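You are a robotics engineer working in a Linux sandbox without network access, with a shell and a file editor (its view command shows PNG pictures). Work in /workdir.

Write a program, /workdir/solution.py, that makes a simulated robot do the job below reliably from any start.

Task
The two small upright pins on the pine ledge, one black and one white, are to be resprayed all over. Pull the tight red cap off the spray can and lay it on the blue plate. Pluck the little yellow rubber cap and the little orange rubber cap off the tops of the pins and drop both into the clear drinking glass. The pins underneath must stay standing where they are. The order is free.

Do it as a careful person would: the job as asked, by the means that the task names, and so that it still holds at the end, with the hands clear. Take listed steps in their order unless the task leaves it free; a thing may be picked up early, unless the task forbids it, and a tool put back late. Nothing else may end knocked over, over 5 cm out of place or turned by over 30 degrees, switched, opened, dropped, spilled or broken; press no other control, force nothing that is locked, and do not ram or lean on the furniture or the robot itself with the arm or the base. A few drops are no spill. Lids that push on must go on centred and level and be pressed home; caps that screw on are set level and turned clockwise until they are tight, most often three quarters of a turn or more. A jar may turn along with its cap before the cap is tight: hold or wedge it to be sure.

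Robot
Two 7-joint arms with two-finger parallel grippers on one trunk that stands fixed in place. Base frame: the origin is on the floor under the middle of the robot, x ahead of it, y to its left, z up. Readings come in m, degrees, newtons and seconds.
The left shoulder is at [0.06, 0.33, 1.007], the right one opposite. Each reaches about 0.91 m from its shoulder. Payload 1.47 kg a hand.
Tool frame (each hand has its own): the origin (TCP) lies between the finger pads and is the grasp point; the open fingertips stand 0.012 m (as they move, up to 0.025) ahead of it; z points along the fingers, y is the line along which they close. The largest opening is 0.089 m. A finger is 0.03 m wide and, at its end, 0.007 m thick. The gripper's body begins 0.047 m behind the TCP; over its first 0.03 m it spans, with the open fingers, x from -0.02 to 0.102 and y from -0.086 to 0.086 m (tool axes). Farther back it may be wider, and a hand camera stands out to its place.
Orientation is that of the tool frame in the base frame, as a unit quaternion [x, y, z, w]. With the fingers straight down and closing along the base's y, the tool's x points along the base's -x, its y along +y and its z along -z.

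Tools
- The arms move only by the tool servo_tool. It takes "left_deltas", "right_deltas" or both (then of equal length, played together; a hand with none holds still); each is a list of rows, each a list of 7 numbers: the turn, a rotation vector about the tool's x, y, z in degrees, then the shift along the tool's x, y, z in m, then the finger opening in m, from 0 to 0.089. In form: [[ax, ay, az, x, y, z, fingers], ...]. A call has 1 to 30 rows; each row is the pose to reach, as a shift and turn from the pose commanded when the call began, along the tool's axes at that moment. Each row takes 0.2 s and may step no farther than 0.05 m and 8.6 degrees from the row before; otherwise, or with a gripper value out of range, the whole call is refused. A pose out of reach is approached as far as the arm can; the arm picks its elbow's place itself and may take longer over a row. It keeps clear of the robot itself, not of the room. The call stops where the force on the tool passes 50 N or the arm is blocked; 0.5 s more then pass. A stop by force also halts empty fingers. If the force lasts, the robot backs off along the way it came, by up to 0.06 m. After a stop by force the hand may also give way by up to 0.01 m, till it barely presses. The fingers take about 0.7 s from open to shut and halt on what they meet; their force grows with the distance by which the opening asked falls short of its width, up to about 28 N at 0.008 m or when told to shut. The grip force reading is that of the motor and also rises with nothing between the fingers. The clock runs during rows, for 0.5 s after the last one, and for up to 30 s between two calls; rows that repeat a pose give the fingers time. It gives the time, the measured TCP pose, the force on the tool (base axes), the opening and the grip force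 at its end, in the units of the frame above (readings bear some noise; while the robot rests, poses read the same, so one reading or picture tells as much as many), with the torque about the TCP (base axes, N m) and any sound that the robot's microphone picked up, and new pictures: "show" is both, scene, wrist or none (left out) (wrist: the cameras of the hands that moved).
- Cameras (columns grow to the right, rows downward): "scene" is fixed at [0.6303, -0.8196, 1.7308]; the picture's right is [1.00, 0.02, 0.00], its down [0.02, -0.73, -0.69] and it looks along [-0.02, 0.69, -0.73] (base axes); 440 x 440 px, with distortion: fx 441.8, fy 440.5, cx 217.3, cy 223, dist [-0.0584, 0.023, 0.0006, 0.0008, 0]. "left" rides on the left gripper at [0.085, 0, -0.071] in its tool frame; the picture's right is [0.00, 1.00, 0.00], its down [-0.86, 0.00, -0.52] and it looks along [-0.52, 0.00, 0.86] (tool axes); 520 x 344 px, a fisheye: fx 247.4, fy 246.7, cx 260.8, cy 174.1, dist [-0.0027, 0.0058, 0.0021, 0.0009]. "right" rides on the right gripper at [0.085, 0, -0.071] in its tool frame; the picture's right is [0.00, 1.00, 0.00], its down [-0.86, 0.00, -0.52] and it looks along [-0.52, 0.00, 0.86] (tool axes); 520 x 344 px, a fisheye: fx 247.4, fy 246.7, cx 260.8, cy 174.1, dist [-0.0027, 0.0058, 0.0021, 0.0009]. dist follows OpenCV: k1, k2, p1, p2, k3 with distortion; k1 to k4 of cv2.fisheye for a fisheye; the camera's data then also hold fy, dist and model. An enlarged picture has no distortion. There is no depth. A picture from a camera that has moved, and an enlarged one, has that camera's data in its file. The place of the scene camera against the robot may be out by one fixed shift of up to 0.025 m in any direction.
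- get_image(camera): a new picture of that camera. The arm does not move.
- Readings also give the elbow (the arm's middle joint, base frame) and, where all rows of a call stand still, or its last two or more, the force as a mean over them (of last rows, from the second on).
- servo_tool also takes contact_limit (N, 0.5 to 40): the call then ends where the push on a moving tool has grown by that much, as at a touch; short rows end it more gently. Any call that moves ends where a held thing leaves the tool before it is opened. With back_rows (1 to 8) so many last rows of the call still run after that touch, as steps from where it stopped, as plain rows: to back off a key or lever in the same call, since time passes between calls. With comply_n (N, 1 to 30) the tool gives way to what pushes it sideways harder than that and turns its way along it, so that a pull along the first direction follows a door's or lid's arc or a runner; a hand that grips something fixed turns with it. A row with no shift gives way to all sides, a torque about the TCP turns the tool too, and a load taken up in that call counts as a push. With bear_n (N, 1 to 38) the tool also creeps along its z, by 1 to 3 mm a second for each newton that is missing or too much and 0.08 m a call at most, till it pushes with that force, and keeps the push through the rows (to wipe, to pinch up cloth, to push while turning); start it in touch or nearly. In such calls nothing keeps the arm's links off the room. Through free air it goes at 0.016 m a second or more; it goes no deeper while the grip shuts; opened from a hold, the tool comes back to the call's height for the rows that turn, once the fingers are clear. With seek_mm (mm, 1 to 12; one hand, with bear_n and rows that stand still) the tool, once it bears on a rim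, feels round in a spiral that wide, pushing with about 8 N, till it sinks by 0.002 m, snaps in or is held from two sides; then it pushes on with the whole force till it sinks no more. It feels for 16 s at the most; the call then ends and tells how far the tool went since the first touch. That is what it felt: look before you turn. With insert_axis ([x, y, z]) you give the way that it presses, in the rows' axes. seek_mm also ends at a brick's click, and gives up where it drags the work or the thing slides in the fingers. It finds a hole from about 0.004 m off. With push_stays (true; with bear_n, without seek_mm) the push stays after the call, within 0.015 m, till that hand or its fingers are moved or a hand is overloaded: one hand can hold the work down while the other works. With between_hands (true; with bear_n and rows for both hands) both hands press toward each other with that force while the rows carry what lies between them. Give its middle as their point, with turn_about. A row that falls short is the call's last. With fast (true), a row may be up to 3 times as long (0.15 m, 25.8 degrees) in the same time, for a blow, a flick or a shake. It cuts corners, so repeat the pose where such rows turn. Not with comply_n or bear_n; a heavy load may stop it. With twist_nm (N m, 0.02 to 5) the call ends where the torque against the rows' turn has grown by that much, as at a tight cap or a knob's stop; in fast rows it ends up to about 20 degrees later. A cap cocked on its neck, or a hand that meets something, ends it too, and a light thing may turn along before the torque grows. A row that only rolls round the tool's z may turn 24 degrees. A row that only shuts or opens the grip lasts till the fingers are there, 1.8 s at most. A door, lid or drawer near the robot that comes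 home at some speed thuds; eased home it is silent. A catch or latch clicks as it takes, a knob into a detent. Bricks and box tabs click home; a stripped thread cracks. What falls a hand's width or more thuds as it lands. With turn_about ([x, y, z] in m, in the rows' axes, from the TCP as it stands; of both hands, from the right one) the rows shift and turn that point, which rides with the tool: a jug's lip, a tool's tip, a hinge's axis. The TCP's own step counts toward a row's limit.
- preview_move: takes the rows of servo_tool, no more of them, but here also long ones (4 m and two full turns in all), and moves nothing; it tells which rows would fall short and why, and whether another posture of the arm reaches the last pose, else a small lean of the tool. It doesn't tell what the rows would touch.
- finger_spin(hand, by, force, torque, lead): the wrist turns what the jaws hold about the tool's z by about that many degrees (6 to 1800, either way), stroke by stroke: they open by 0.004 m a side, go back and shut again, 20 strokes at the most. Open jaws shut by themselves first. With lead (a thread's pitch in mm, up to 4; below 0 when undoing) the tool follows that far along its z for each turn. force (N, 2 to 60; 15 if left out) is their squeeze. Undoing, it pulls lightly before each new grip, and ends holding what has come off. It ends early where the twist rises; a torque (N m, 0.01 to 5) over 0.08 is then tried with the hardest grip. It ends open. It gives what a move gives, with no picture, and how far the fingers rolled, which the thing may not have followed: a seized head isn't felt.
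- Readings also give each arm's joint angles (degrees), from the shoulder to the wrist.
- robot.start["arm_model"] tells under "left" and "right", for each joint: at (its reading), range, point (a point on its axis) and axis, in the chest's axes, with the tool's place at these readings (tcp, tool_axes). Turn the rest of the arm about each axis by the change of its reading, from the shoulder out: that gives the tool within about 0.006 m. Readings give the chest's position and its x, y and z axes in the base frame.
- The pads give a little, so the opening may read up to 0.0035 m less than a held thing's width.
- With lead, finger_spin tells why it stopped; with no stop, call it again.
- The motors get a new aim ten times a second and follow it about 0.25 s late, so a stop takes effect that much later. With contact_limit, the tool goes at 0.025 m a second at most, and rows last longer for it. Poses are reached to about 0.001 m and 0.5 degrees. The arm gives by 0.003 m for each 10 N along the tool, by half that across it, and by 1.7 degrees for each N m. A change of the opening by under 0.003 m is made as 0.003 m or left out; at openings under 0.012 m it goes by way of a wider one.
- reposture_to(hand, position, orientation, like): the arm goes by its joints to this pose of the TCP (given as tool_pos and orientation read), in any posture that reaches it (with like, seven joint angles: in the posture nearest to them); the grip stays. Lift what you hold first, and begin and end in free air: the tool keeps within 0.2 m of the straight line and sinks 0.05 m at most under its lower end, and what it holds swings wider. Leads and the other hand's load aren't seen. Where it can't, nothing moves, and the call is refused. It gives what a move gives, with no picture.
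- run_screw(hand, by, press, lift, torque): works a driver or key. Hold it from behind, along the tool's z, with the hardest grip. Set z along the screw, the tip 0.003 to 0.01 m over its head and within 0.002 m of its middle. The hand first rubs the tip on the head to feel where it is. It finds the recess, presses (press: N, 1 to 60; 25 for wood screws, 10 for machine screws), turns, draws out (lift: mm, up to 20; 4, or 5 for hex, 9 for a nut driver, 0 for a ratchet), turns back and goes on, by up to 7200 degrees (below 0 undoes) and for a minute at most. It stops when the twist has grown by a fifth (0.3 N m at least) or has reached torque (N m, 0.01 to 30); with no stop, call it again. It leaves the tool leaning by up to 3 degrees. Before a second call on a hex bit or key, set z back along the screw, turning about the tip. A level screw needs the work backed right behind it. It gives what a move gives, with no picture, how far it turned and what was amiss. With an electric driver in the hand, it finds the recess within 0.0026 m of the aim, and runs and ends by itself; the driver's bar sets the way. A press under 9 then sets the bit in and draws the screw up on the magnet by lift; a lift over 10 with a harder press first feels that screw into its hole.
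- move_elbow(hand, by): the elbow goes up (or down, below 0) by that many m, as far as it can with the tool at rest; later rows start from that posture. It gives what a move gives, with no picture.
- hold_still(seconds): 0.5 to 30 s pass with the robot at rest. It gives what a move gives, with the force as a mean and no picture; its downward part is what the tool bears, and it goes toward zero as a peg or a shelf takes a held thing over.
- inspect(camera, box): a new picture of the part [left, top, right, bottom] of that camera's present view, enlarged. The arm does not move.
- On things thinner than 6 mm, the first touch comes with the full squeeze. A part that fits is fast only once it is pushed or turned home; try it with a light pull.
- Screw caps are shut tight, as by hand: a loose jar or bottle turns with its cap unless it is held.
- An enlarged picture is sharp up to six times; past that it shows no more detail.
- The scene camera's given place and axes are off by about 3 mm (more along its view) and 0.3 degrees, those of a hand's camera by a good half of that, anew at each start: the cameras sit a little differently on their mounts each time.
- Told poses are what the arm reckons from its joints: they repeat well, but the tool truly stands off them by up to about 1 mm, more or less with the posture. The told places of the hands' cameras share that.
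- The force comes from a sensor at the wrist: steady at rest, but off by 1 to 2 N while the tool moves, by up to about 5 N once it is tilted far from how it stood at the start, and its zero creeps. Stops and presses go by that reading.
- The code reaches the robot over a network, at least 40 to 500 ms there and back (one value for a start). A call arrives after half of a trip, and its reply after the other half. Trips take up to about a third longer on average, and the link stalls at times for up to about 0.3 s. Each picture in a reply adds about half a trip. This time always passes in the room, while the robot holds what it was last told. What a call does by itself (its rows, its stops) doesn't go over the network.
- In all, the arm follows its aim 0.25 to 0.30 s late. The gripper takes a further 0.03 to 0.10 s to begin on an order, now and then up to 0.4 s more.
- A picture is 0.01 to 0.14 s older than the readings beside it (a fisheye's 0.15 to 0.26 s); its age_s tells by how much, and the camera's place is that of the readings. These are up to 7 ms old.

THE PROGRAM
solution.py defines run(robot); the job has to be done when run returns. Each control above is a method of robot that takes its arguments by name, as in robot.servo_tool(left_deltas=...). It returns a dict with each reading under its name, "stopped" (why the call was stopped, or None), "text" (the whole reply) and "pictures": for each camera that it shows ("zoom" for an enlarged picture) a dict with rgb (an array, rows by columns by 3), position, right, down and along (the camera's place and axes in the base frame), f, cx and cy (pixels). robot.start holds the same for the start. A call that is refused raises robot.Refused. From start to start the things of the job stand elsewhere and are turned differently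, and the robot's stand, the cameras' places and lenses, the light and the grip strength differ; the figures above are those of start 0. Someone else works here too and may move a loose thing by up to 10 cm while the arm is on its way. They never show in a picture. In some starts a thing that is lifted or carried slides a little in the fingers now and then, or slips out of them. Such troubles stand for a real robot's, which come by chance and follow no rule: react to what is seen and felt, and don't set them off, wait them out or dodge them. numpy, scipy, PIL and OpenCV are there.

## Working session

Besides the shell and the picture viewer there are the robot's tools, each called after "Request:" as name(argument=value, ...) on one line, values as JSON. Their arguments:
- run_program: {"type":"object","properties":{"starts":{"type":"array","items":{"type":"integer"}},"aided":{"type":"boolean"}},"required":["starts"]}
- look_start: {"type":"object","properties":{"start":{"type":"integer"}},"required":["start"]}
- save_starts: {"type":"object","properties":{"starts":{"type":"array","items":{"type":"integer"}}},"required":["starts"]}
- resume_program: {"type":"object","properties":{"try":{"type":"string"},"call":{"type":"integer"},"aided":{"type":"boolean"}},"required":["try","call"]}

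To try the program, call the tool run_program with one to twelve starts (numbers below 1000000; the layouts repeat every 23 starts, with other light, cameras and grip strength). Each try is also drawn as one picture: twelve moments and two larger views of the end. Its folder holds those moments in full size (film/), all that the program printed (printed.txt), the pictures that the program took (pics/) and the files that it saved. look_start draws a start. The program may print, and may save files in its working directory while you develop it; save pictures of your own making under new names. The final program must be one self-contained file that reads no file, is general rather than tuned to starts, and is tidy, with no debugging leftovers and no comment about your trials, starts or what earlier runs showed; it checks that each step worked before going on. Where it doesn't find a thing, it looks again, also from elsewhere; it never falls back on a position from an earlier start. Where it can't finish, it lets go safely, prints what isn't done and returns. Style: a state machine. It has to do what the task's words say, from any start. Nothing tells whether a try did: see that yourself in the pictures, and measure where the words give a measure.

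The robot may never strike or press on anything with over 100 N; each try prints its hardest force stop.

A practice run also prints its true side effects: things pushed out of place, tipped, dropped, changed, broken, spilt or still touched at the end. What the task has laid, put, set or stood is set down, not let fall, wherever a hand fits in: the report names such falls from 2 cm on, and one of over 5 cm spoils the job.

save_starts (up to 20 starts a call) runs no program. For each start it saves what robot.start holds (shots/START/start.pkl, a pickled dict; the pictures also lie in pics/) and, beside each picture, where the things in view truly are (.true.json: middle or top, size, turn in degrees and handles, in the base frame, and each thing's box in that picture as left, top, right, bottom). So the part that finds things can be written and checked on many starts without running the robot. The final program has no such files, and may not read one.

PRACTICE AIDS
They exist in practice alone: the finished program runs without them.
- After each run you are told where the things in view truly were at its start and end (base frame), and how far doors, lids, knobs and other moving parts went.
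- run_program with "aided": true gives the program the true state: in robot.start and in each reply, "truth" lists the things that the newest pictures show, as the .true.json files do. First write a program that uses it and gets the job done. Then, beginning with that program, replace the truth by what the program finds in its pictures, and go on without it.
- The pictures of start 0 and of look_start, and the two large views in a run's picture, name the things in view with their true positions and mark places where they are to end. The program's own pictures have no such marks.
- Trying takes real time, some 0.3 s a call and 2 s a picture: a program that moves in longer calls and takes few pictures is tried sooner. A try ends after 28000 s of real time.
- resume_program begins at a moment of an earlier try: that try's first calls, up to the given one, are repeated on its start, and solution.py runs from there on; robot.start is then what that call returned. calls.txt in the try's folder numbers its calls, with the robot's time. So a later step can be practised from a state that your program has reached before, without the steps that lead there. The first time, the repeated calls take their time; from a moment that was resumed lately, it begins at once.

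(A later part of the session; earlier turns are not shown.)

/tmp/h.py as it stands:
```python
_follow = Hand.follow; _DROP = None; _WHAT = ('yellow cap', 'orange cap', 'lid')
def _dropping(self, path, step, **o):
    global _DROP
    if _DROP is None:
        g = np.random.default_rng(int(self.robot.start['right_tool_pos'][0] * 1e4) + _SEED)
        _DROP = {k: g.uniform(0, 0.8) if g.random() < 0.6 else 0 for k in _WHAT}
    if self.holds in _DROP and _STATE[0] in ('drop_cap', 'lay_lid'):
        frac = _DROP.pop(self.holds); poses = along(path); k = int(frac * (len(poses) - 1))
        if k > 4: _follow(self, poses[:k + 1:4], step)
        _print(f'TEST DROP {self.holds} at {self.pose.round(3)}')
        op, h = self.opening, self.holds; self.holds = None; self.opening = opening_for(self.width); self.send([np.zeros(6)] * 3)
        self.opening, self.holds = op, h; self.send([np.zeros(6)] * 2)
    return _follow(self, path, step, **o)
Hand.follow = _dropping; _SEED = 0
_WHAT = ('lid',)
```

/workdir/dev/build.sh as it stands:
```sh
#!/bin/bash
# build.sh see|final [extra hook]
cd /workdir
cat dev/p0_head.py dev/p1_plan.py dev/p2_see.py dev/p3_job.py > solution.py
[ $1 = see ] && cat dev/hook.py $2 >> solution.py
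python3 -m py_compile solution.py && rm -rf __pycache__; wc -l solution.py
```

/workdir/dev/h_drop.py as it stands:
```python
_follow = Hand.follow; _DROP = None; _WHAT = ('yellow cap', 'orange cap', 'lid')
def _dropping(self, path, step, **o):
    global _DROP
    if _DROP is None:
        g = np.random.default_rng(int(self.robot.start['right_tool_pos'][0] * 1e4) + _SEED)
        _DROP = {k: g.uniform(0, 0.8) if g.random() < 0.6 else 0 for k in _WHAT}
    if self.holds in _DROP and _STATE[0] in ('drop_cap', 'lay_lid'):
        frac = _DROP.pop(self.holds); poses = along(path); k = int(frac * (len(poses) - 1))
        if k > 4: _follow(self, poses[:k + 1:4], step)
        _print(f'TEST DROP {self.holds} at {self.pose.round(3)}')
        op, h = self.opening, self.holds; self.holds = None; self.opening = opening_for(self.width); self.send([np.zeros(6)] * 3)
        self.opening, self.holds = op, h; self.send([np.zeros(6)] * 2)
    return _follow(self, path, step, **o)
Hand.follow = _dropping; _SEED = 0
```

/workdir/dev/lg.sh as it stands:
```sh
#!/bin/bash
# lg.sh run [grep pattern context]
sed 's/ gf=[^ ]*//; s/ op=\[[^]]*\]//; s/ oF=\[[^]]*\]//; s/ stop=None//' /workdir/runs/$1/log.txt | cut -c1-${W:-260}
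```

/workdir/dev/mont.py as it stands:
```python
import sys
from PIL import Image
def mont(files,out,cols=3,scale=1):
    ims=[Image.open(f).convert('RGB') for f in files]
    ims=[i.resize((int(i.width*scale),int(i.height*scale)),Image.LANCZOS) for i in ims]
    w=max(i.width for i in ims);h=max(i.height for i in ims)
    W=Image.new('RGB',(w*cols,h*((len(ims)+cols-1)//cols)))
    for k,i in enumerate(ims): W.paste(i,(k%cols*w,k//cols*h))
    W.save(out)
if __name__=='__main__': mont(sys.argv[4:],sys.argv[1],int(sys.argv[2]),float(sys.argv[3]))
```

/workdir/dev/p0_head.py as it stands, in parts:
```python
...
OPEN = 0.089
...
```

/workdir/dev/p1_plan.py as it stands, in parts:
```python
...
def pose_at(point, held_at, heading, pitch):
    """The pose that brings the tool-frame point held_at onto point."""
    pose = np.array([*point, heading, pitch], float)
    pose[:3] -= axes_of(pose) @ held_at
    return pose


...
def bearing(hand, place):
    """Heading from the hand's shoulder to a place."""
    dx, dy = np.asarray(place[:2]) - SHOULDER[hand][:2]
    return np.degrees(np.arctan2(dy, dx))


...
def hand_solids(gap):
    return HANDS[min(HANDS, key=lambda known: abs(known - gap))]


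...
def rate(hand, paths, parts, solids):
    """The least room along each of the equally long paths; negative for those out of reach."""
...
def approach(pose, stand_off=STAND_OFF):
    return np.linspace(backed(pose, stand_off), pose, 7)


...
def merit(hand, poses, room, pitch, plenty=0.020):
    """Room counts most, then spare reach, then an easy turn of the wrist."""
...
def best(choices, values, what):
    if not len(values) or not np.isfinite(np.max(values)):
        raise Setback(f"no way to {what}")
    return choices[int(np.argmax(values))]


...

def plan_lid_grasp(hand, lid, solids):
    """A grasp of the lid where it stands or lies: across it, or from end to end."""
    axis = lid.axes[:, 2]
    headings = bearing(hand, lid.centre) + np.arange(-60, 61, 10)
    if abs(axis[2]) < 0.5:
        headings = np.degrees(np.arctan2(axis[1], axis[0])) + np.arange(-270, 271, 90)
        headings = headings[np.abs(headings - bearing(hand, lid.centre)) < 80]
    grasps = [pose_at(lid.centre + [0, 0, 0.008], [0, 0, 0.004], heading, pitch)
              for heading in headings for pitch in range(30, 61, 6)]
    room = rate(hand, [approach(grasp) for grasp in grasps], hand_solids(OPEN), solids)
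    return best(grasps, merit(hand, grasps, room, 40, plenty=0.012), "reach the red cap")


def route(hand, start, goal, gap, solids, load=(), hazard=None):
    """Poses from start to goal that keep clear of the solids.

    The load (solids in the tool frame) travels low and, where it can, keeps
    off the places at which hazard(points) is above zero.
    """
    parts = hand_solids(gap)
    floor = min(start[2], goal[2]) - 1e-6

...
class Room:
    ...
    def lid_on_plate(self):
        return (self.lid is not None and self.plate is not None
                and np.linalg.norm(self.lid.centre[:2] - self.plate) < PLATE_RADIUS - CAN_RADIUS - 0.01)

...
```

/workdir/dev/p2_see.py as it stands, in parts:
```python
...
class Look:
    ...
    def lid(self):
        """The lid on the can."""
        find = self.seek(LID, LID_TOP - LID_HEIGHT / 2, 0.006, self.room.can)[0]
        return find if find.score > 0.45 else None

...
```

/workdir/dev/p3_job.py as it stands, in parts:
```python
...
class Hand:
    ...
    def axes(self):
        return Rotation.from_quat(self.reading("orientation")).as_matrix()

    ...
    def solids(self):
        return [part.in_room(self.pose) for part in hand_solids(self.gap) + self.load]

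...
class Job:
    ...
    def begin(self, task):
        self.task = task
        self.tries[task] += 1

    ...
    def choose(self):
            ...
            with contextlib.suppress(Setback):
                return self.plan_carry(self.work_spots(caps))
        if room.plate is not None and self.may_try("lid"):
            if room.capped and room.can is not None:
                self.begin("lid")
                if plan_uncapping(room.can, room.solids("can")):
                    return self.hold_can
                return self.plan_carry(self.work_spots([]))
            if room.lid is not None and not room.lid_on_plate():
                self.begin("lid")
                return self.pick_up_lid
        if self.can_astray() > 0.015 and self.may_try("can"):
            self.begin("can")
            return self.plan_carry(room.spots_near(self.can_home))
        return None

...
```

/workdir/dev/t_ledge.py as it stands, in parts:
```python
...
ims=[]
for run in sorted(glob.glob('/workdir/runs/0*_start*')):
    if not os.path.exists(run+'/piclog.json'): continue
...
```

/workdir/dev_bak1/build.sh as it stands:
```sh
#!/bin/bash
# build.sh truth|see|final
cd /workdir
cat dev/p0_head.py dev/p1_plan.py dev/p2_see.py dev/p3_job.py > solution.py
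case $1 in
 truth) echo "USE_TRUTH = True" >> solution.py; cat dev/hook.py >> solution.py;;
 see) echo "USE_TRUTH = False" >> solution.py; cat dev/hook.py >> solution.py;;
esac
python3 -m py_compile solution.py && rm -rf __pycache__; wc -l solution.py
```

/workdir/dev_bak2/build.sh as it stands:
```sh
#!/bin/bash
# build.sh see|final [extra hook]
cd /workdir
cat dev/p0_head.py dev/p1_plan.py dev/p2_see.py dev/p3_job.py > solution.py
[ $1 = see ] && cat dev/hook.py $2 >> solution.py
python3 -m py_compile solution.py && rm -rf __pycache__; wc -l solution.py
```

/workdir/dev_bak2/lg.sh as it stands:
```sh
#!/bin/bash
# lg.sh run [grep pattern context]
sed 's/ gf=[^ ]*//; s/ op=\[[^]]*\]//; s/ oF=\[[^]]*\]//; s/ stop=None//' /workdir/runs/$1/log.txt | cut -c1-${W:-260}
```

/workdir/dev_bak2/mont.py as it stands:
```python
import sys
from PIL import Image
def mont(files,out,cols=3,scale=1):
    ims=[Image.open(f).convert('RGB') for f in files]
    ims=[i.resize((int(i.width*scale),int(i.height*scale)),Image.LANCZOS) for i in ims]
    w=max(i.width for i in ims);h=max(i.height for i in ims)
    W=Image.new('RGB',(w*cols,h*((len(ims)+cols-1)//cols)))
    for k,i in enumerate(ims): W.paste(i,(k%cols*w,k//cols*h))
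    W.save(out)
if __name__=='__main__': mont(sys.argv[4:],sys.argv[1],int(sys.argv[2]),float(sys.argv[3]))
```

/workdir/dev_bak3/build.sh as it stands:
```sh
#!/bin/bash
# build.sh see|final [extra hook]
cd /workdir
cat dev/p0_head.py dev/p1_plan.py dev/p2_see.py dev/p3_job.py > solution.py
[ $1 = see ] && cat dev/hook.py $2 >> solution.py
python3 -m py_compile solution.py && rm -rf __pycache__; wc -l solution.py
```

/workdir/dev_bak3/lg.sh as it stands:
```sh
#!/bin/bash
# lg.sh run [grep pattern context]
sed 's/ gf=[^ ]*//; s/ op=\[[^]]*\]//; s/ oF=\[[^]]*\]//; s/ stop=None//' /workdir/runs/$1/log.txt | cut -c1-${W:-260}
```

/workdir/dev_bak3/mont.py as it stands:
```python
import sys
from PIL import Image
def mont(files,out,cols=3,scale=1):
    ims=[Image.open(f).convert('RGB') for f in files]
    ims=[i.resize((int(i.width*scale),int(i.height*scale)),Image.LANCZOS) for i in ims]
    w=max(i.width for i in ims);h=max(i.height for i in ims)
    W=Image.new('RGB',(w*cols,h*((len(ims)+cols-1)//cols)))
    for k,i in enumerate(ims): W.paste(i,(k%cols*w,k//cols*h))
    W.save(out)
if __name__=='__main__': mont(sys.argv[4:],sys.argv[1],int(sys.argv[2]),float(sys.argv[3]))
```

```bash
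cd /workdir && for s in 135 141 142 143 144 145; do echo "## $s"; W=150 dev/lg.sh 020_start$s | sed -n '/TEST\|slipped/,$p' | grep "lid\|^==" | grep -v "survey task\|choose" | uniq | head -16; done; ls runs/020_start143/film; python3 dev/mont.py /tmp/a.png 3 1.0 $(for s in 135 141 142 143 144 145; do ls runs/020_start$s/film/* | tail -1; done)
```

```text
## 135
!! lid: the lid slipped out of the fingers
== recover task=lid t=209 #124
   see#135 right lid: [ 0.7029 -0.0707] err=[-3.1  0.3] s=[0.38, 0.38, 0.89]
== hold_can task=lid t=225 #135
== pull_lid task=lid t=242 #144
   see#148 right lid: [ 0.7033 -0.0709] err=[-2.7  0.1] s=[0.84]
   see#150 right lid: [ 0.7036 -0.0709] err=[-2.4  0.1] s=[0.98]
   at lid: right [ 0.7017 -0.0724  1.0662 21.7122 42.0755]
== lay_lid task=lid t=260 #154
   MOVED lid [ 0.706 -0.071  1.059] -> [ 0.854 -0.411  0.953]
== recover task=lid t=277 #160
   see#171 right lid: [ 0.8502 -0.4104] err=[-3.8  0.6] s=[0.95, 0.0]
== carry_can task=can t=296 #171
   MOVED lid [ 0.854 -0.411  0.953] -> [ 0.853 -0.412  0.917]
   see#204 right lid: [ 0.85   -0.4102] err=[-3.   1.8] s=[0.94, 0.0]
== finish task=survey t=353 #204
## 141
!! lid: the lid slipped out of the fingers
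== recover task=lid t=158 #105
   MOVED lid [0.704 0.093 1.058] -> [ 0.779 -0.074  0.911]
   see#115 right lid: [ 0.7799 -0.0724] err=[0.9 1.6] s=[0.63, 0.71, 0.0]
== pick_up_lid task=lid t=174 #115
   see#119 right lid: [ 0.7797 -0.0757] err=[ 0.7 -1.7] s=[0.66, 0.58, 0.0]
   see#123 right lid: [ 0.7794 -0.0757] err=[ 0.4 -1.7] s=[1.0, 0.5, 0.0]
   at lid: right [ 0.7771 -0.0764  0.9211  9.7139 42.1824]
== lay_lid task=lid t=190 #126
   MOVED lid [ 0.779 -0.074  0.911] -> [ 0.839 -0.369  0.951]
== recover task=lid t=202 #132
   see#138 right lid: [ 0.8413 -0.3676] err=[2.3 1.4] s=[0.92, 0.0]
== carry_can task=can t=208 #138
   see#156 right lid: [ 0.8418 -0.3669] err=[2.8 2.1] s=[0.94, 0.0]
== finish task=survey t=233 #156
## 142
!! lid: the lid slipped out of the fingers
== recover task=lid t=170 #115
   see#125 right lid: [ 0.8912 -0.1903] err=[ 181.2 -240.3] BIGERR s=[0.64, 0.75, 0.0]
== pick_up_lid task=lid t=184 #125
   MOVED lid [0.71  0.05  1.058] -> [ 0.889 -0.192  0.911]
   see#129 right lid: [ 0.8903 -0.1916] err=[1.3 0.4] s=[0.59, 0.69, 0.0]
   see#131 right lid: [ 0.8901 -0.1918] err=[1.1 0.2] s=[0.71, 1.0, 0.0]
   at lid: right [ 0.8875 -0.1923  0.9218 19.5782 41.6558]
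== lay_lid task=lid t=200 #134
   MOVED lid [ 0.889 -0.192  0.911] -> [ 0.798 -0.305  0.95 ]
== recover task=lid t=208 #139
   MOVED lid [ 0.798 -0.305  0.95 ] -> [ 0.799 -0.305  0.917]
   see#144 right lid: [ 0.8013 -0.3029] err=[2.3 2.1] s=[0.95, 0.0]
== carry_can task=can t=214 #144
   see#168 right lid: [ 0.8011 -0.3027] err=[2.1 2.3] s=[0.97, 0.0]
== finish task=survey t=249 #168
## 143
!! lid: the lid slipped out of the fingers
== recover task=lid t=184 #117
   see#127 right lid: [ 0.8575 -0.1422] err=[146.5 -52.2] BIGERR s=[0.39, 0.41, 0.0]
== pick_up_lid task=lid t=199 #127
!! lid: no way to reach the red cap
== recover task=lid t=199 #127
   see#129 right lid: [ 0.8573 -0.1422] err=[146.3 -52.2] BIGERR s=[0.38, 0.4, 0.0]
== pick_up_lid task=lid t=199 #129
!! lid: no way to reach the red cap
== recover task=lid t=199 #129
   see#131 right lid: [ 0.8573 -0.1422] err=[146.3 -52.2] BIGERR s=[0.39, 0.41, 0.0]
== pick_up_lid task=lid t=199 #131
!! lid: no way to reach the red cap
== recover task=lid t=199 #131
   see#133 right lid: [ 0.8569 -0.1422] err=[145.9 -52.2] BIGERR s=[0.39, 0.4, 0.0]
== pick_up_lid task=lid t=199 #133
## 144
!! lid: the lid slipped out of the fingers
== recover task=lid t=170 #107
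   MOVED lid [ 0.708 -0.073  1.058] -> [ 0.787 -0.302  0.921]
   see#117 right lid: [ 0.785  -0.3039] err=[-2.  -1.9] s=[0.53, 0.54, 0.0]
== pick_up_lid task=lid t=186 #117
   see#121 right lid: NOT FOUND s=[0.45, 0.4, 0.0]
   see#124 right lid: [ 0.7859 -0.3056] err=[-1.1 -3.6] s=[0.41, 0.39, 0.0]
   see#128 right lid: [ 0.7875 -0.2998] err=[0.5 2.2] s=[0.62, 0.56, 0.0]
   at lid: right [ 0.7851 -0.301   0.9298 14.9286 42.1563]
== lay_lid task=lid t=207 #132
   MOVED lid [ 0.787 -0.302  0.921] -> [ 0.754 -0.42   0.956]
== recover task=lid t=216 #137
   MOVED lid [ 0.754 -0.42   0.956] -> [ 0.749 -0.42   0.917]
   see#142 right lid: [ 0.7467 -0.4191] err=[-2.3  0.9] s=[0.74, 0.0]
== carry_can task=can t=222 #142
   see#163 right lid: [ 0.7467 -0.4193] err=[-2.3  0.7] s=[0.74, 0.0]
## 145
!! lid: the lid slipped out of the fingers
== recover task=lid t=182 #124
   MOVED lid [ 0.71  -0.028  1.058] -> [ 0.712 -0.034  1.059]
   see#135 right lid: [ 0.7073 -0.028 ] err=[-4.7  6. ] s=[0.38, 0.38, 0.77]
== hold_can task=lid t=198 #135
== pull_lid task=lid t=211 #142
   see#146 right lid: [ 0.7093 -0.0342] err=[-2.7 -1.2] s=[0.64]
   see#150 right lid: [ 0.7102 -0.0338] err=[-1.8 -0.8] s=[0.89]
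   at lid: right [ 0.7088 -0.034   1.0669 25.0939 41.9032]
== lay_lid task=lid t=229 #154
   MOVED lid [ 0.712 -0.033  1.059] -> [ 0.817 -0.367  0.954]
== recover task=lid t=244 #160
   see#171 right lid: [ 0.8176 -0.3631] err=[0.6 3.9] s=[0.84, 0.0]
== carry_can task=can t=262 #171
   MOVED lid [ 0.817 -0.367  0.954] -> [ 0.818 -0.367  0.917]
   see#202 right lid: [ 0.8173 -0.3631] err=[-0.7  3.9] s=[0.83, 0.0]
00_0s.png
01_21s.png
02_37s.png
03_57s.png
04_74s.png
05_93s.png
06_111s.png
07_134s.png
08_164s.png
09_194s.png
10_229s.png
11_260s.png
```

View /tmp/a.png

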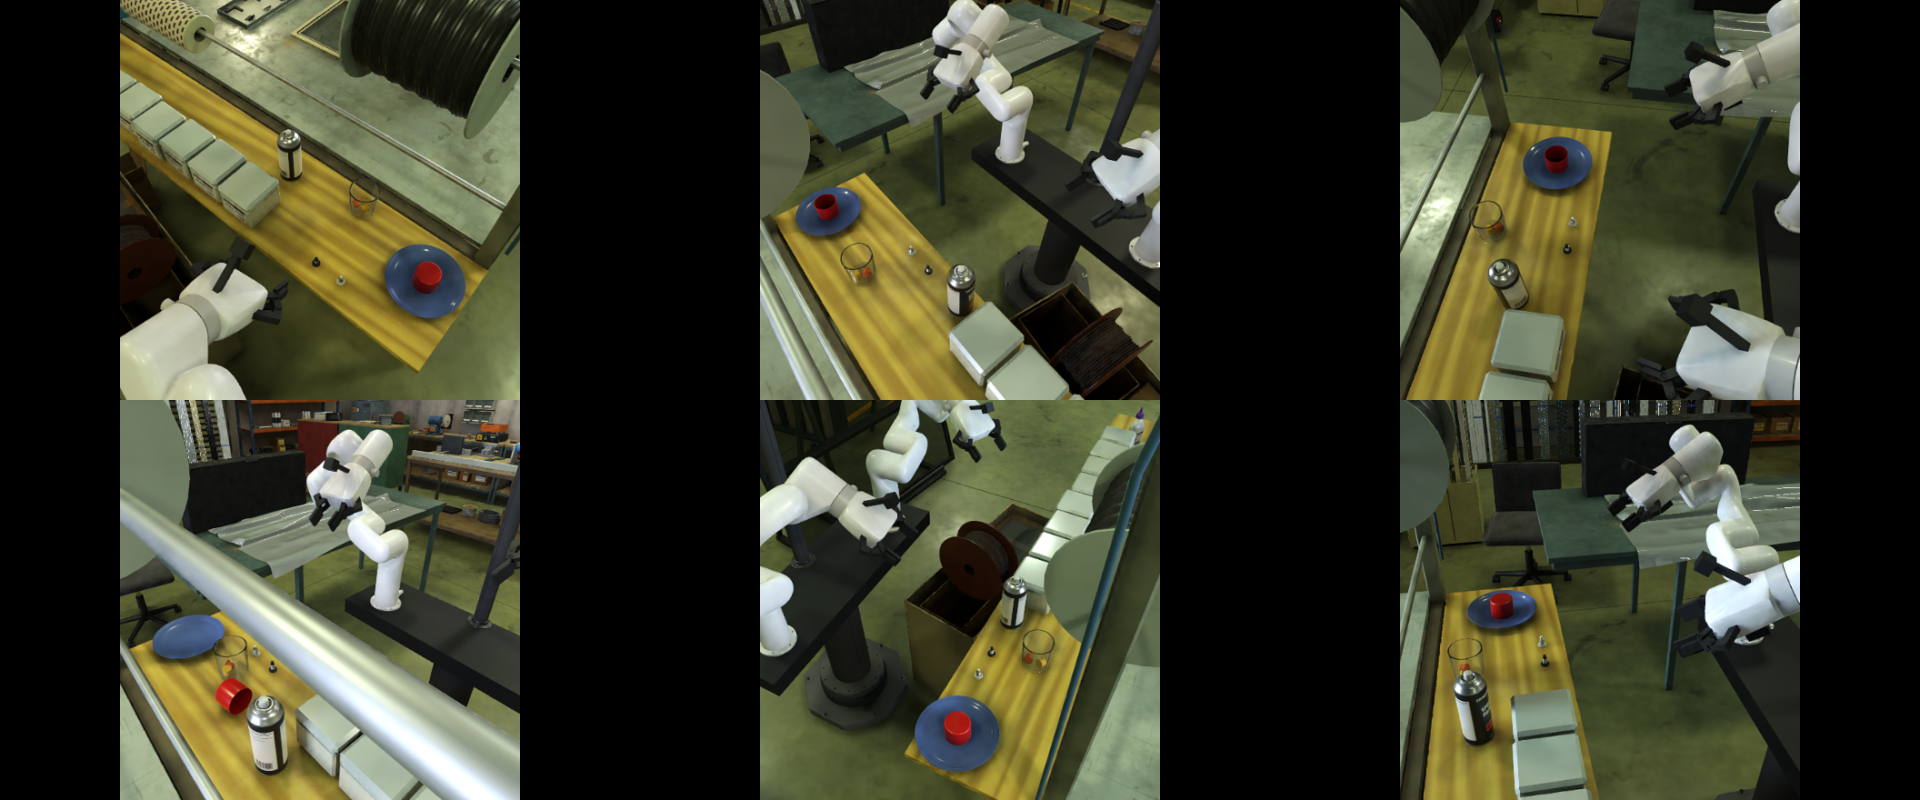

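```bash
cd /workdir && python3 - <<'E'
p='dev/p1_plan.py'; s=open(p).read()
a=s.index("def plan_lid_grasp("); b=s.index("def route(")
s=s[:a]+'''def plan_lid_grasp(hand, lid, solids):
    """A grasp of the lid where it stands or lies. Lying, it is taken about across or from end to end."""
    axis = lid.axes[:, 2]
    grasps = np.array([pose_at(lid.centre + [0, 0, 0.008], [0, 0, 0.004], bearing(hand, lid.centre) + turn, pitch)
                       for turn in range(-60, 61, 5) for pitch in range(24, 61, 6)])
    askew = np.abs((grasps[:, 3] - np.degrees(np.arctan2(axis[1], axis[0])) + 45) % 90 - 45) * (abs(axis[2]) < 0.5)
    room = rate(hand, [approach(grasp) for grasp in grasps], hand_solids(OPEN), solids)
    return best(grasps, merit(hand, grasps, room, 40, plenty=0.012) - 6e-4 * askew, "reach the red cap")


'''+s[b:]
open(p,'w').write(s)
p='dev/p3_job.py'; s=open(p).read()
s=s.replace('''            if room.lid is not None and not room.lid_on_plate():
                self.begin("lid")
                return self.pick_up_lid
''','''            if room.lid is not None and not room.lid_on_plate():
                with contextlib.suppress(Setback):
                    plan_lid_grasp("right", room.lid, room.solids("lid"))
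                    self.begin("lid")
                    return self.pick_up_lid
''')
open(p,'w').write(s)
E
(cat dev/h_drop.py; echo "_WHAT = ('lid',)") > /tmp/h.py; dev/build.sh see /tmp/h.py
```

```text
1693 solution.py
```

Request:
run_program(starts=[143], aided=true)

```text
start 143: the program ran to its end; ended at 283 s after 177 calls; force stops 0; side effects: none; picture: runs/021_start143/film.png
truly, at the start (base frame, m): spray can middle [0.869, 0.019, 0.974], turned 0.0 degrees; side plate middle [0.829, -0.441, 0.895], turned 96.0 degrees; masking cap middle [0.72, -0.184, 0.925], turned 180.0 degrees; tumbler middle [0.8, -0.238, 0.931], turned 76.0 degrees; masking cap middle [0.72, -0.264, 0.925], turned 180.0 degrees; plunger pin middle [0.72, -0.184, 0.9], turned 180.0 degrees; plunger pin middle [0.72, -0.264, 0.9], turned 180.0 degrees
truly, at the end (base frame, m): spray can middle [0.869, 0.02, 0.974], turned 0.0 degrees; side plate middle [0.829, -0.441, 0.895], turned 96.0 degrees; masking cap middle [0.812, -0.234, 0.907], turned -129.0 degrees; tumbler middle [0.8, -0.238, 0.931], turned 76.0 degrees; plunger pin middle [0.72, -0.184, 0.9], turned 180.0 degrees; plunger pin middle [0.72, -0.264, 0.9], turned -180.0 degrees; fixings tub middle [0.748, 0.196, 0.935], turned -90.0 degrees; fixings tub middle [0.747, 0.321, 0.935], turned -91.0 degrees; fixings tub middle [0.745, 0.071, 0.935], turned -90.0 degrees; fixings tub middle [0.741, 0.446, 0.935], turned -90.0 degrees
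truly, parts that move: spline reel turns from 0 (shut) to 360 (open) degrees: 0 at the start, 0 to 0 on the way, 0 at the end
TEST DROP lid at [ 0.778 -0.142  1.124 14.54  42.061]
lid: the lid slipped out of the fingers
Done.
```

```bash
cd /workdir && dev/build.sh see
```

```text
1678 solution.py
```

Request:
run_program(starts=[146,147,148,149,150,151,152,153,154,155,156,157])

```text
start 146: the program ran to its end; ended at 249 s after 166 calls; force stops 0; side effects: none; picture: runs/022_start146/film.png
truly, at the start (base frame, m): spray can middle [0.922, 0.243, 0.974], turned -167.0 degrees; side plate middle [0.814, -0.314, 0.895], turned 2.0 degrees; masking cap middle [0.751, -0.01, 0.925], turned 180.0 degrees; tumbler middle [0.839, -0.011, 0.931], turned 10.0 degrees; masking cap middle [0.751, -0.09, 0.925], turned 180.0 degrees; plunger pin middle [0.751, -0.01, 0.9], turned 180.0 degrees; plunger pin middle [0.751, -0.09, 0.9], turned 180.0 degrees
truly, at the end (base frame, m): spray can middle [0.92, 0.242, 0.974], turned -167.0 degrees; side plate middle [0.814, -0.314, 0.895], turned 2.0 degrees; tumbler middle [0.839, -0.011, 0.931], turned 10.0 degrees; plunger pin middle [0.75, -0.009, 0.9], turned -180.0 degrees; plunger pin middle [0.751, -0.09, 0.9], turned 180.0 degrees; fixings tub middle [0.776, 0.245, 0.935], turned -90.0 degrees; fixings tub middle [0.779, 0.37, 0.935], turned -90.0 degrees; lid middle [0.815, -0.314, 0.917], turned 173.0 degrees
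Done.

start 147: the program ran to its end; ended at 185 s after 100 calls; force stops 0; side effects: none; picture: runs/022_start147/film.png
truly, at the start (base frame, m): spray can middle [0.628, 0.103, 0.974], turned -68.0 degrees; side plate middle [0.743, -0.109, 0.895], turned 13.0 degrees; masking cap middle [0.57, 0.028, 0.925], turned 180.0 degrees; tumbler middle [0.77, 0.137, 0.931], turned -160.0 degrees; masking cap middle [0.57, -0.052, 0.925], turned 180.0 degrees; plunger pin middle [0.57, 0.028, 0.9], turned 180.0 degrees; plunger pin middle [0.57, -0.052, 0.9], turned 180.0 degrees; lid middle [0.628, 0.103, 1.058], turned -68.0 degrees; fixings tub middle [0.595, 0.283, 0.935], turned -90.0 degrees
truly, at the end (base frame, m): spray can middle [0.628, 0.104, 0.974], turned -67.0 degrees; side plate middle [0.743, -0.109, 0.895], turned 13.0 degrees; tumbler middle [0.77, 0.137, 0.931], turned -160.0 degrees; masking cap middle [0.775, 0.138, 0.907], turned -138.0 degrees; plunger pin middle [0.57, 0.028, 0.9], turned 180.0 degrees; plunger pin middle [0.57, -0.052, 0.9], turned 180.0 degrees; fixings tub middle [0.595, 0.283, 0.935], turned -90.0 degrees; fixings tub middle [0.598, 0.408, 0.935], turned -90.0 degrees
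truly, parts that move: spline reel turns from 0 (shut) to 360 (open) degrees: 0 at the start, 0 to 0 on the way, 0 at the end
Done.

start 148: the program ran to its end; ended at 217 s after 145 calls; force stops 0; side effects: none; picture: runs/022_start148/film.png
truly, at the start (base frame, m): spray can middle [0.743, -0.125, 0.974], turned -90.0 degrees; side plate middle [0.892, -0.423, 0.895], turned 152.0 degrees; masking cap middle [0.72, -0.19, 0.925], turned -180.0 degrees; tumbler middle [0.867, -0.097, 0.931], turned 118.0 degrees; masking cap middle [0.72, -0.27, 0.925], turned -180.0 degrees; plunger pin middle [0.72, -0.19, 0.9], turned -180.0 degrees; plunger pin middle [0.72, -0.27, 0.9], turned -180.0 degrees
truly, at the end (base frame, m): spray can middle [0.743, -0.124, 0.974], turned -92.0 degrees; side plate middle [0.892, -0.423, 0.895], turned 152.0 degrees; tumbler middle [0.867, -0.097, 0.931], turned 118.0 degrees; plunger pin middle [0.72, -0.189, 0.9], turned -180.0 degrees; plunger pin middle [0.72, -0.27, 0.9], turned -180.0 degrees; fixings tub middle [0.748, 0.19, 0.935], turned -90.0 degrees; fixings tub middle [0.747, 0.315, 0.935], turned -91.0 degrees; fixings tub middle [0.745, 0.065, 0.935], turned -90.0 degrees; fixings tub middle [0.741, 0.44, 0.935], turned -90.0 degrees
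truly, parts that move: spline reel turns from 0 (shut) to 360 (open) degrees: 0 at the start, 0 to 0 on the way, 0 at the end
Done.

start 149: the program ran to its end; ended at 242 s after 161 calls; force stops 0; side effects: none; picture: runs/022_start149/film.png
truly, at the start (base frame, m): spray can middle [0.91, 0.174, 0.974], turned 154.0 degrees; side plate middle [0.818, -0.41, 0.895], turned 39.0 degrees; masking cap middle [0.72, -0.06, 0.925], turned -180.0 degrees; tumbler middle [0.832, -0.155, 0.931], turned -137.0 degrees; masking cap middle [0.72, -0.14, 0.925], turned -180.0 degrees; plunger pin middle [0.72, -0.06, 0.9], turned -180.0 degrees; plunger pin middle [0.72, -0.14, 0.9], turned -180.0 degrees
truly, at the end (base frame, m): spray can middle [0.91, 0.174, 0.974], turned 153.0 degrees; side plate middle [0.818, -0.41, 0.895], turned 39.0 degrees; masking cap middle [0.844, -0.153, 0.907], turned 156.0 degrees; tumbler middle [0.832, -0.155, 0.931], turned -137.0 degrees; plunger pin middle [0.72, -0.06, 0.9], turned 180.0 degrees; plunger pin middle [0.72, -0.14, 0.9], turned -180.0 degrees; fixings tub middle [0.745, 0.195, 0.935], turned -90.0 degrees; fixings tub middle [0.748, 0.32, 0.935], turned -90.0 degrees; fixings tub middle [0.747, 0.445, 0.935], turned -91.0 degrees
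Done.

start 150: the program ran to its end; ended at 262 s after 151 calls; force stops 0; side effects: none; picture: runs/022_start150/film.png
truly, at the start (base frame, m): spray can middle [0.887, 0.047, 0.974], turned 82.0 degrees; side plate middle [0.857, -0.382, 0.895], turned -85.0 degrees; masking cap middle [0.77, -0.074, 0.925], turned 180.0 degrees; tumbler middle [0.937, -0.162, 0.931], turned 7.0 degrees; masking cap middle [0.77, -0.154, 0.925], turned 180.0 degrees; plunger pin middle [0.77, -0.074, 0.9], turned 180.0 degrees; plunger pin middle [0.77, -0.154, 0.9], turned 180.0 degrees
truly, at the end (base frame, m): spray can middle [0.888, 0.047, 0.974], turned 83.0 degrees; side plate middle [0.857, -0.382, 0.895], turned -85.0 degrees; tumbler middle [0.937, -0.162, 0.931], turned 7.0 degrees; plunger pin middle [0.77, -0.074, 0.9], turned 180.0 degrees; plunger pin middle [0.77, -0.154, 0.9], turned 180.0 degrees; fixings tub middle [0.795, 0.181, 0.935], turned -90.0 degrees; fixings tub middle [0.798, 0.306, 0.935], turned -90.0 degrees; fixings tub middle [0.797, 0.431, 0.935], turned -91.0 degrees
truly, parts that move: spline reel turns from 0 (shut) to 360 (open) degrees: 0 at the start, 0 to 0 on the way, 0 at the end
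Done.

start 151: the program ran to its end; ended at 202 s after 99 calls; force stops 0; side effects: none; picture: runs/022_start151/film.png
truly, at the start (base frame, m): spray can middle [0.809, -0.073, 0.974], turned 173.0 degrees; side plate middle [0.867, -0.443, 0.895], turned 92.0 degrees; masking cap middle [0.72, -0.143, 0.925], turned -180.0 degrees; tumbler middle [0.796, -0.2, 0.931], turned -102.0 degrees; masking cap middle [0.72, -0.223, 0.925], turned -180.0 degrees; plunger pin middle [0.72, -0.143, 0.9], turned -180.0 degrees; plunger pin middle [0.72, -0.223, 0.9], turned -180.0 degrees
truly, at the end (base frame, m): spray can middle [0.809, -0.072, 0.974], turned 173.0 degrees; side plate middle [0.867, -0.443, 0.895], turned 92.0 degrees; masking cap middle [0.817, -0.203, 0.907], turned -4.0 degrees; tumbler middle [0.796, -0.2, 0.931], turned -102.0 degrees; plunger pin middle [0.72, -0.143, 0.9], turned 180.0 degrees; plunger pin middle [0.72, -0.223, 0.9], turned -180.0 degrees; fixings tub middle [0.748, 0.237, 0.935], turned -90.0 degrees; fixings tub middle [0.747, 0.362, 0.935], turned -91.0 degrees; fixings tub middle [0.745, 0.112, 0.935], turned -90.0 degrees; fixings tub middle [0.741, 0.487, 0.935], turned -90.0 degrees
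truly, parts that move: spline reel turns from 0 (shut) to 360 (open) degrees: 0 at the start, 0 to 0 on the way, 0 at the end
Done.

start 152: the program ran to its end; ended at 220 s after 149 calls; force stops 0; side effects: none; picture: runs/022_start152/film.png
truly, at the start (base frame, m): spray can middle [0.755, 0.111, 0.974], turned -2.0 degrees; side plate middle [0.89, -0.368, 0.895], turned -100.0 degrees; masking cap middle [0.72, 0.003, 0.925], turned 180.0 degrees; tumbler middle [0.883, 0.037, 0.931], turned -79.0 degrees; masking cap middle [0.72, -0.077, 0.925], turned 180.0 degrees; plunger pin middle [0.72, 0.003, 0.9], turned 180.0 degrees; plunger pin middle [0.72, -0.077, 0.9], turned 180.0 degrees; lid middle [0.755, 0.111, 1.058], turned -2.0 degrees
truly, at the end (base frame, m): spray can middle [0.755, 0.111, 0.974], turned -1.0 degrees; side plate middle [0.89, -0.368, 0.895], turned -100.0 degrees; tumbler middle [0.883, 0.037, 0.931], turned -79.0 degrees; plunger pin middle [0.719, 0.004, 0.9], turned -180.0 degrees; plunger pin middle [0.72, -0.077, 0.9], turned 180.0 degrees; fixings tub middle [0.745, 0.258, 0.935], turned -90.0 degrees; fixings tub middle [0.748, 0.383, 0.935], turned -90.0 degrees
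Done.

start 153: the program ran to its end; ended at 230 s after 156 calls; force stops 0; side effects: none; picture: runs/022_start153/film.png
truly, at the start (base frame, m): spray can middle [0.901, 0.013, 0.974], turned 29.0 degrees; side plate middle [0.751, -0.382, 0.895], turned -91.0 degrees; masking cap middle [0.67, -0.146, 0.925], turned 180.0 degrees; tumbler middle [0.872, -0.193, 0.931], turned -118.0 degrees; masking cap middle [0.67, -0.226, 0.925], turned 180.0 degrees; plunger pin middle [0.67, -0.146, 0.9], turned 180.0 degrees; plunger pin middle [0.67, -0.226, 0.9], turned 180.0 degrees
truly, at the end (base frame, m): spray can middle [0.903, 0.013, 0.974], turned 30.0 degrees; side plate middle [0.751, -0.382, 0.895], turned -91.0 degrees; tumbler middle [0.872, -0.193, 0.931], turned -118.0 degrees; plunger pin middle [0.67, -0.146, 0.9], turned 180.0 degrees; plunger pin middle [0.67, -0.226, 0.9], turned -180.0 degrees; fixings tub middle [0.698, 0.234, 0.935], turned -90.0 degrees; fixings tub middle [0.697, 0.359, 0.935], turned -91.0 degrees; fixings tub middle [0.695, 0.109, 0.935], turned -90.0 degrees; fixings tub middle [0.691, 0.484, 0.935], turned -90.0 degrees
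truly, parts that move: spline reel turns from 0 (shut) to 360 (open) degrees: 0 at the start, 0 to 0 on the way, 0 at the end
Done.

start 154: the program ran to its end; ended at 206 s after 142 calls; force stops 0; side effects: none; picture: runs/022_start154/film.png
truly, at the start (base frame, m): spray can middle [0.718, 0.021, 0.974], turned -130.0 degrees; side plate middle [0.813, -0.376, 0.895], turned -128.0 degrees; masking cap middle [0.72, -0.114, 0.925], turned -180.0 degrees; tumbler middle [0.827, -0.143, 0.931], turned 17.0 degrees; masking cap middle [0.72, -0.194, 0.925], turned -180.0 degrees; plunger pin middle [0.72, -0.114, 0.9], turned -180.0 degrees; plunger pin middle [0.72, -0.194, 0.9], turned -180.0 degrees
truly, at the end (base frame, m): spray can middle [0.717, 0.019, 0.974], turned -128.0 degrees; side plate middle [0.813, -0.376, 0.895], turned -128.0 degrees; tumbler middle [0.827, -0.143, 0.931], turned 17.0 degrees; masking cap middle [0.846, -0.134, 0.908], turned 28.0 degrees; plunger pin middle [0.72, -0.113, 0.9], turned 180.0 degrees; plunger pin middle [0.72, -0.194, 0.9], turned -180.0 degrees; fixings tub middle [0.748, 0.266, 0.935], turned -90.0 degrees; fixings tub middle [0.745, 0.141, 0.935], turned -90.0 degrees; fixings tub middle [0.747, 0.391, 0.935], turned -91.0 degrees
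Done.

start 155: the program ran to its end; ended at 167 s after 108 calls; force stops 0; side effects: none; picture: runs/022_start155/film.png
truly, at the start (base frame, m): spray can middle [0.58, 0.179, 0.974], turned -74.0 degrees; side plate middle [0.613, -0.158, 0.895], turned 101.0 degrees; masking cap middle [0.57, 0.108, 0.925], turned 180.0 degrees; tumbler middle [0.788, -0.146, 0.931], turned 177.0 degrees; masking cap middle [0.57, 0.028, 0.925], turned 180.0 degrees; plunger pin middle [0.57, 0.108, 0.9], turned 180.0 degrees; plunger pin middle [0.57, 0.028, 0.9], turned 180.0 degrees; lid middle [0.58, 0.179, 1.058], turned -74.0 degrees; fixings tub middle [0.595, 0.363, 0.935], turned -90.0 degrees
truly, at the end (base frame, m): spray can middle [0.58, 0.179, 0.974], turned -74.0 degrees; side plate middle [0.613, -0.158, 0.895], turned 101.0 degrees; masking cap middle [0.799, -0.142, 0.907], turned 123.0 degrees; tumbler middle [0.788, -0.146, 0.931], turned 177.0 degrees; masking cap middle [0.774, -0.136, 0.907], turned -41.0 degrees; plunger pin middle [0.57, 0.108, 0.9], turned 180.0 degrees; plunger pin middle [0.57, 0.028, 0.9], turned 180.0 degrees; fixings tub middle [0.595, 0.363, 0.935], turned -90.0 degrees; lid middle [0.608, -0.156, 0.917], turned -153.0 degrees; fixings tub middle [0.598, 0.488, 0.935], turned -90.0 degrees
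truly, parts that move: spline reel turns from 0 (shut) to 360 (open) degrees: 0 at the start, 0 to 0 on the way, 0 at the end
Done.

start 156: the program ran to its end; ended at 235 s after 156 calls; force stops 0; side effects: none; picture: runs/022_start156/film.png
truly, at the start (base frame, m): spray can middle [0.865, 0.071, 0.974], turned 108.0 degrees; side plate middle [0.775, -0.406, 0.895], turned 24.0 degrees; masking cap middle [0.72, -0.156, 0.925], turned -180.0 degrees; tumbler middle [0.868, -0.133, 0.931], turned 108.0 degrees; masking cap middle [0.72, -0.236, 0.925], turned -180.0 degrees; plunger pin middle [0.72, -0.156, 0.9], turned -180.0 degrees; plunger pin middle [0.72, -0.236, 0.9], turned -180.0 degrees; fixings tub middle [0.751, 0.599, 0.935], turned -88.0 degrees; fixings tub middle [0.747, 0.724, 0.935], turned -88.0 degrees; fixings tub middle [0.741, 0.474, 0.935], turned -90.0 degrees; fixings tub middle [0.742, 0.849, 0.935], turned -92.0 degrees
truly, at the end (base frame, m): spray can middle [0.866, 0.069, 0.974], turned 107.0 degrees; side plate middle [0.775, -0.406, 0.895], turned 23.0 degrees; masking cap middle [0.889, -0.13, 0.907], turned 31.0 degrees; tumbler middle [0.868, -0.133, 0.931], turned 108.0 degrees; plunger pin middle [0.72, -0.156, 0.9], turned 180.0 degrees; plunger pin middle [0.72, -0.236, 0.9], turned -180.0 degrees; fixings tub middle [0.748, 0.224, 0.935], turned -90.0 degrees; fixings tub middle [0.747, 0.349, 0.935], turned -91.0 degrees; fixings tub middle [0.745, 0.099, 0.935], turned -90.0 degrees; fixings tub middle [0.741, 0.474, 0.935], turned -90.0 degrees; lid middle [0.776, -0.408, 0.917], turned 80.0 degrees
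truly, parts that move: spline reel turns from 0 (shut) to 360 (open) degrees: 0 at the start, 0 to 0 on the way, 0 at the end
Done.

start 157: the program ran to its end; ended at 176 s after 99 calls; force stops 0; side effects: none; picture: runs/022_start157/film.png
truly, at the start (base frame, m): spray can middle [0.77, -0.006, 0.974], turned -110.0 degrees; side plate middle [0.889, -0.42, 0.895], turned -73.0 degrees; masking cap middle [0.77, -0.106, 0.925], turned -180.0 degrees; tumbler middle [0.88, -0.051, 0.931], turned -60.0 degrees; masking cap middle [0.77, -0.186, 0.925], turned -180.0 degrees; plunger pin middle [0.77, -0.106, 0.9], turned -180.0 degrees; plunger pin middle [0.77, -0.186, 0.9], turned -180.0 degrees
truly, at the end (base frame, m): spray can middle [0.77, -0.005, 0.974], turned -109.0 degrees; side plate middle [0.889, -0.42, 0.895], turned -73.0 degrees; tumbler middle [0.88, -0.051, 0.931], turned -60.0 degrees; masking cap middle [0.897, -0.059, 0.907], turned 71.0 degrees; plunger pin middle [0.77, -0.106, 0.9], turned 180.0 degrees; plunger pin middle [0.77, -0.186, 0.9], turned -180.0 degrees; fixings tub middle [0.798, 0.274, 0.935], turned -90.0 degrees; fixings tub middle [0.795, 0.149, 0.935], turned -90.0 degrees; fixings tub middle [0.797, 0.399, 0.935], turned -91.0 degrees
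Done.
```

```bash
cd /workdir; cp solution.py /tmp/sol_022.py; for r in runs/022*; do echo "${r#runs/} $(grep -c 'NOT FOUND' $r/log.txt) nf; $(grep '^==' $r/log.txt | grep -v 'survey task\|choose\|wake\|measure' | awk '{printf "%s ", $2}')"; done; cat > dev/ends.py <<'E'
"""ends.py out runglob : last film frame of each run"""
import sys,glob,cv2,numpy as np
ims=[]
for r in sorted(glob.glob('/workdir/runs/'+sys.argv[2])):
    im=cv2.imread(sorted(glob.glob(r+'/film/*'))[-1]); im=im[:,120:520].copy() if im.shape[1]==640 else im
    cv2.putText(im,r.split('_')[-1],(4,16),cv2.FONT_HERSHEY_SIMPLEX,0.55,(255,255,255),2); ims.append(im)
while len(ims)%4: ims.append(0*ims[0])
cv2.imwrite(sys.argv[1],np.vstack([np.hstack(ims[k:k+4]) for k in range(0,len(ims),4)]))
E
python3 dev/ends.py /tmp/a.png '022*'
```

```text
022_start146 0 nf; pluck_cap drop_cap pluck_cap drop_cap carry_can hold_can pull_lid lay_lid recover carry_can finish 
022_start147 0 nf; pluck_cap drop_cap pluck_cap drop_cap hold_can pull_lid lay_lid recover finish 
022_start148 0 nf; carry_can pluck_cap drop_cap pluck_cap drop_cap hold_can pull_lid lay_lid recover carry_can finish 
022_start149 0 nf; pluck_cap drop_cap pluck_cap drop_cap carry_can hold_can pull_lid lay_lid recover carry_can finish 
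022_start150 2 nf; pluck_cap drop_cap pluck_cap drop_cap carry_can hold_can pull_lid lay_lid recover carry_can finish 
022_start151 0 nf; pluck_cap drop_cap pluck_cap drop_cap hold_can pull_lid lay_lid recover finish 
022_start152 2 nf; pluck_cap drop_cap pluck_cap drop_cap carry_can hold_can pull_lid lay_lid recover carry_can finish 
022_start153 1 nf; pluck_cap drop_cap pluck_cap drop_cap carry_can hold_can pull_lid lay_lid recover carry_can finish 
022_start154 2 nf; pluck_cap drop_cap pluck_cap drop_cap carry_can hold_can pull_lid lay_lid recover carry_can finish 
022_start155 0 nf; pluck_cap drop_cap pluck_cap drop_cap hold_can pull_lid lay_lid recover finish 
022_start156 0 nf; pluck_cap drop_cap pluck_cap drop_cap carry_can hold_can pull_lid lay_lid recover carry_can finish 
022_start157 0 nf; pluck_cap drop_cap pluck_cap drop_cap hold_can pull_lid lay_lid recover finish 
```

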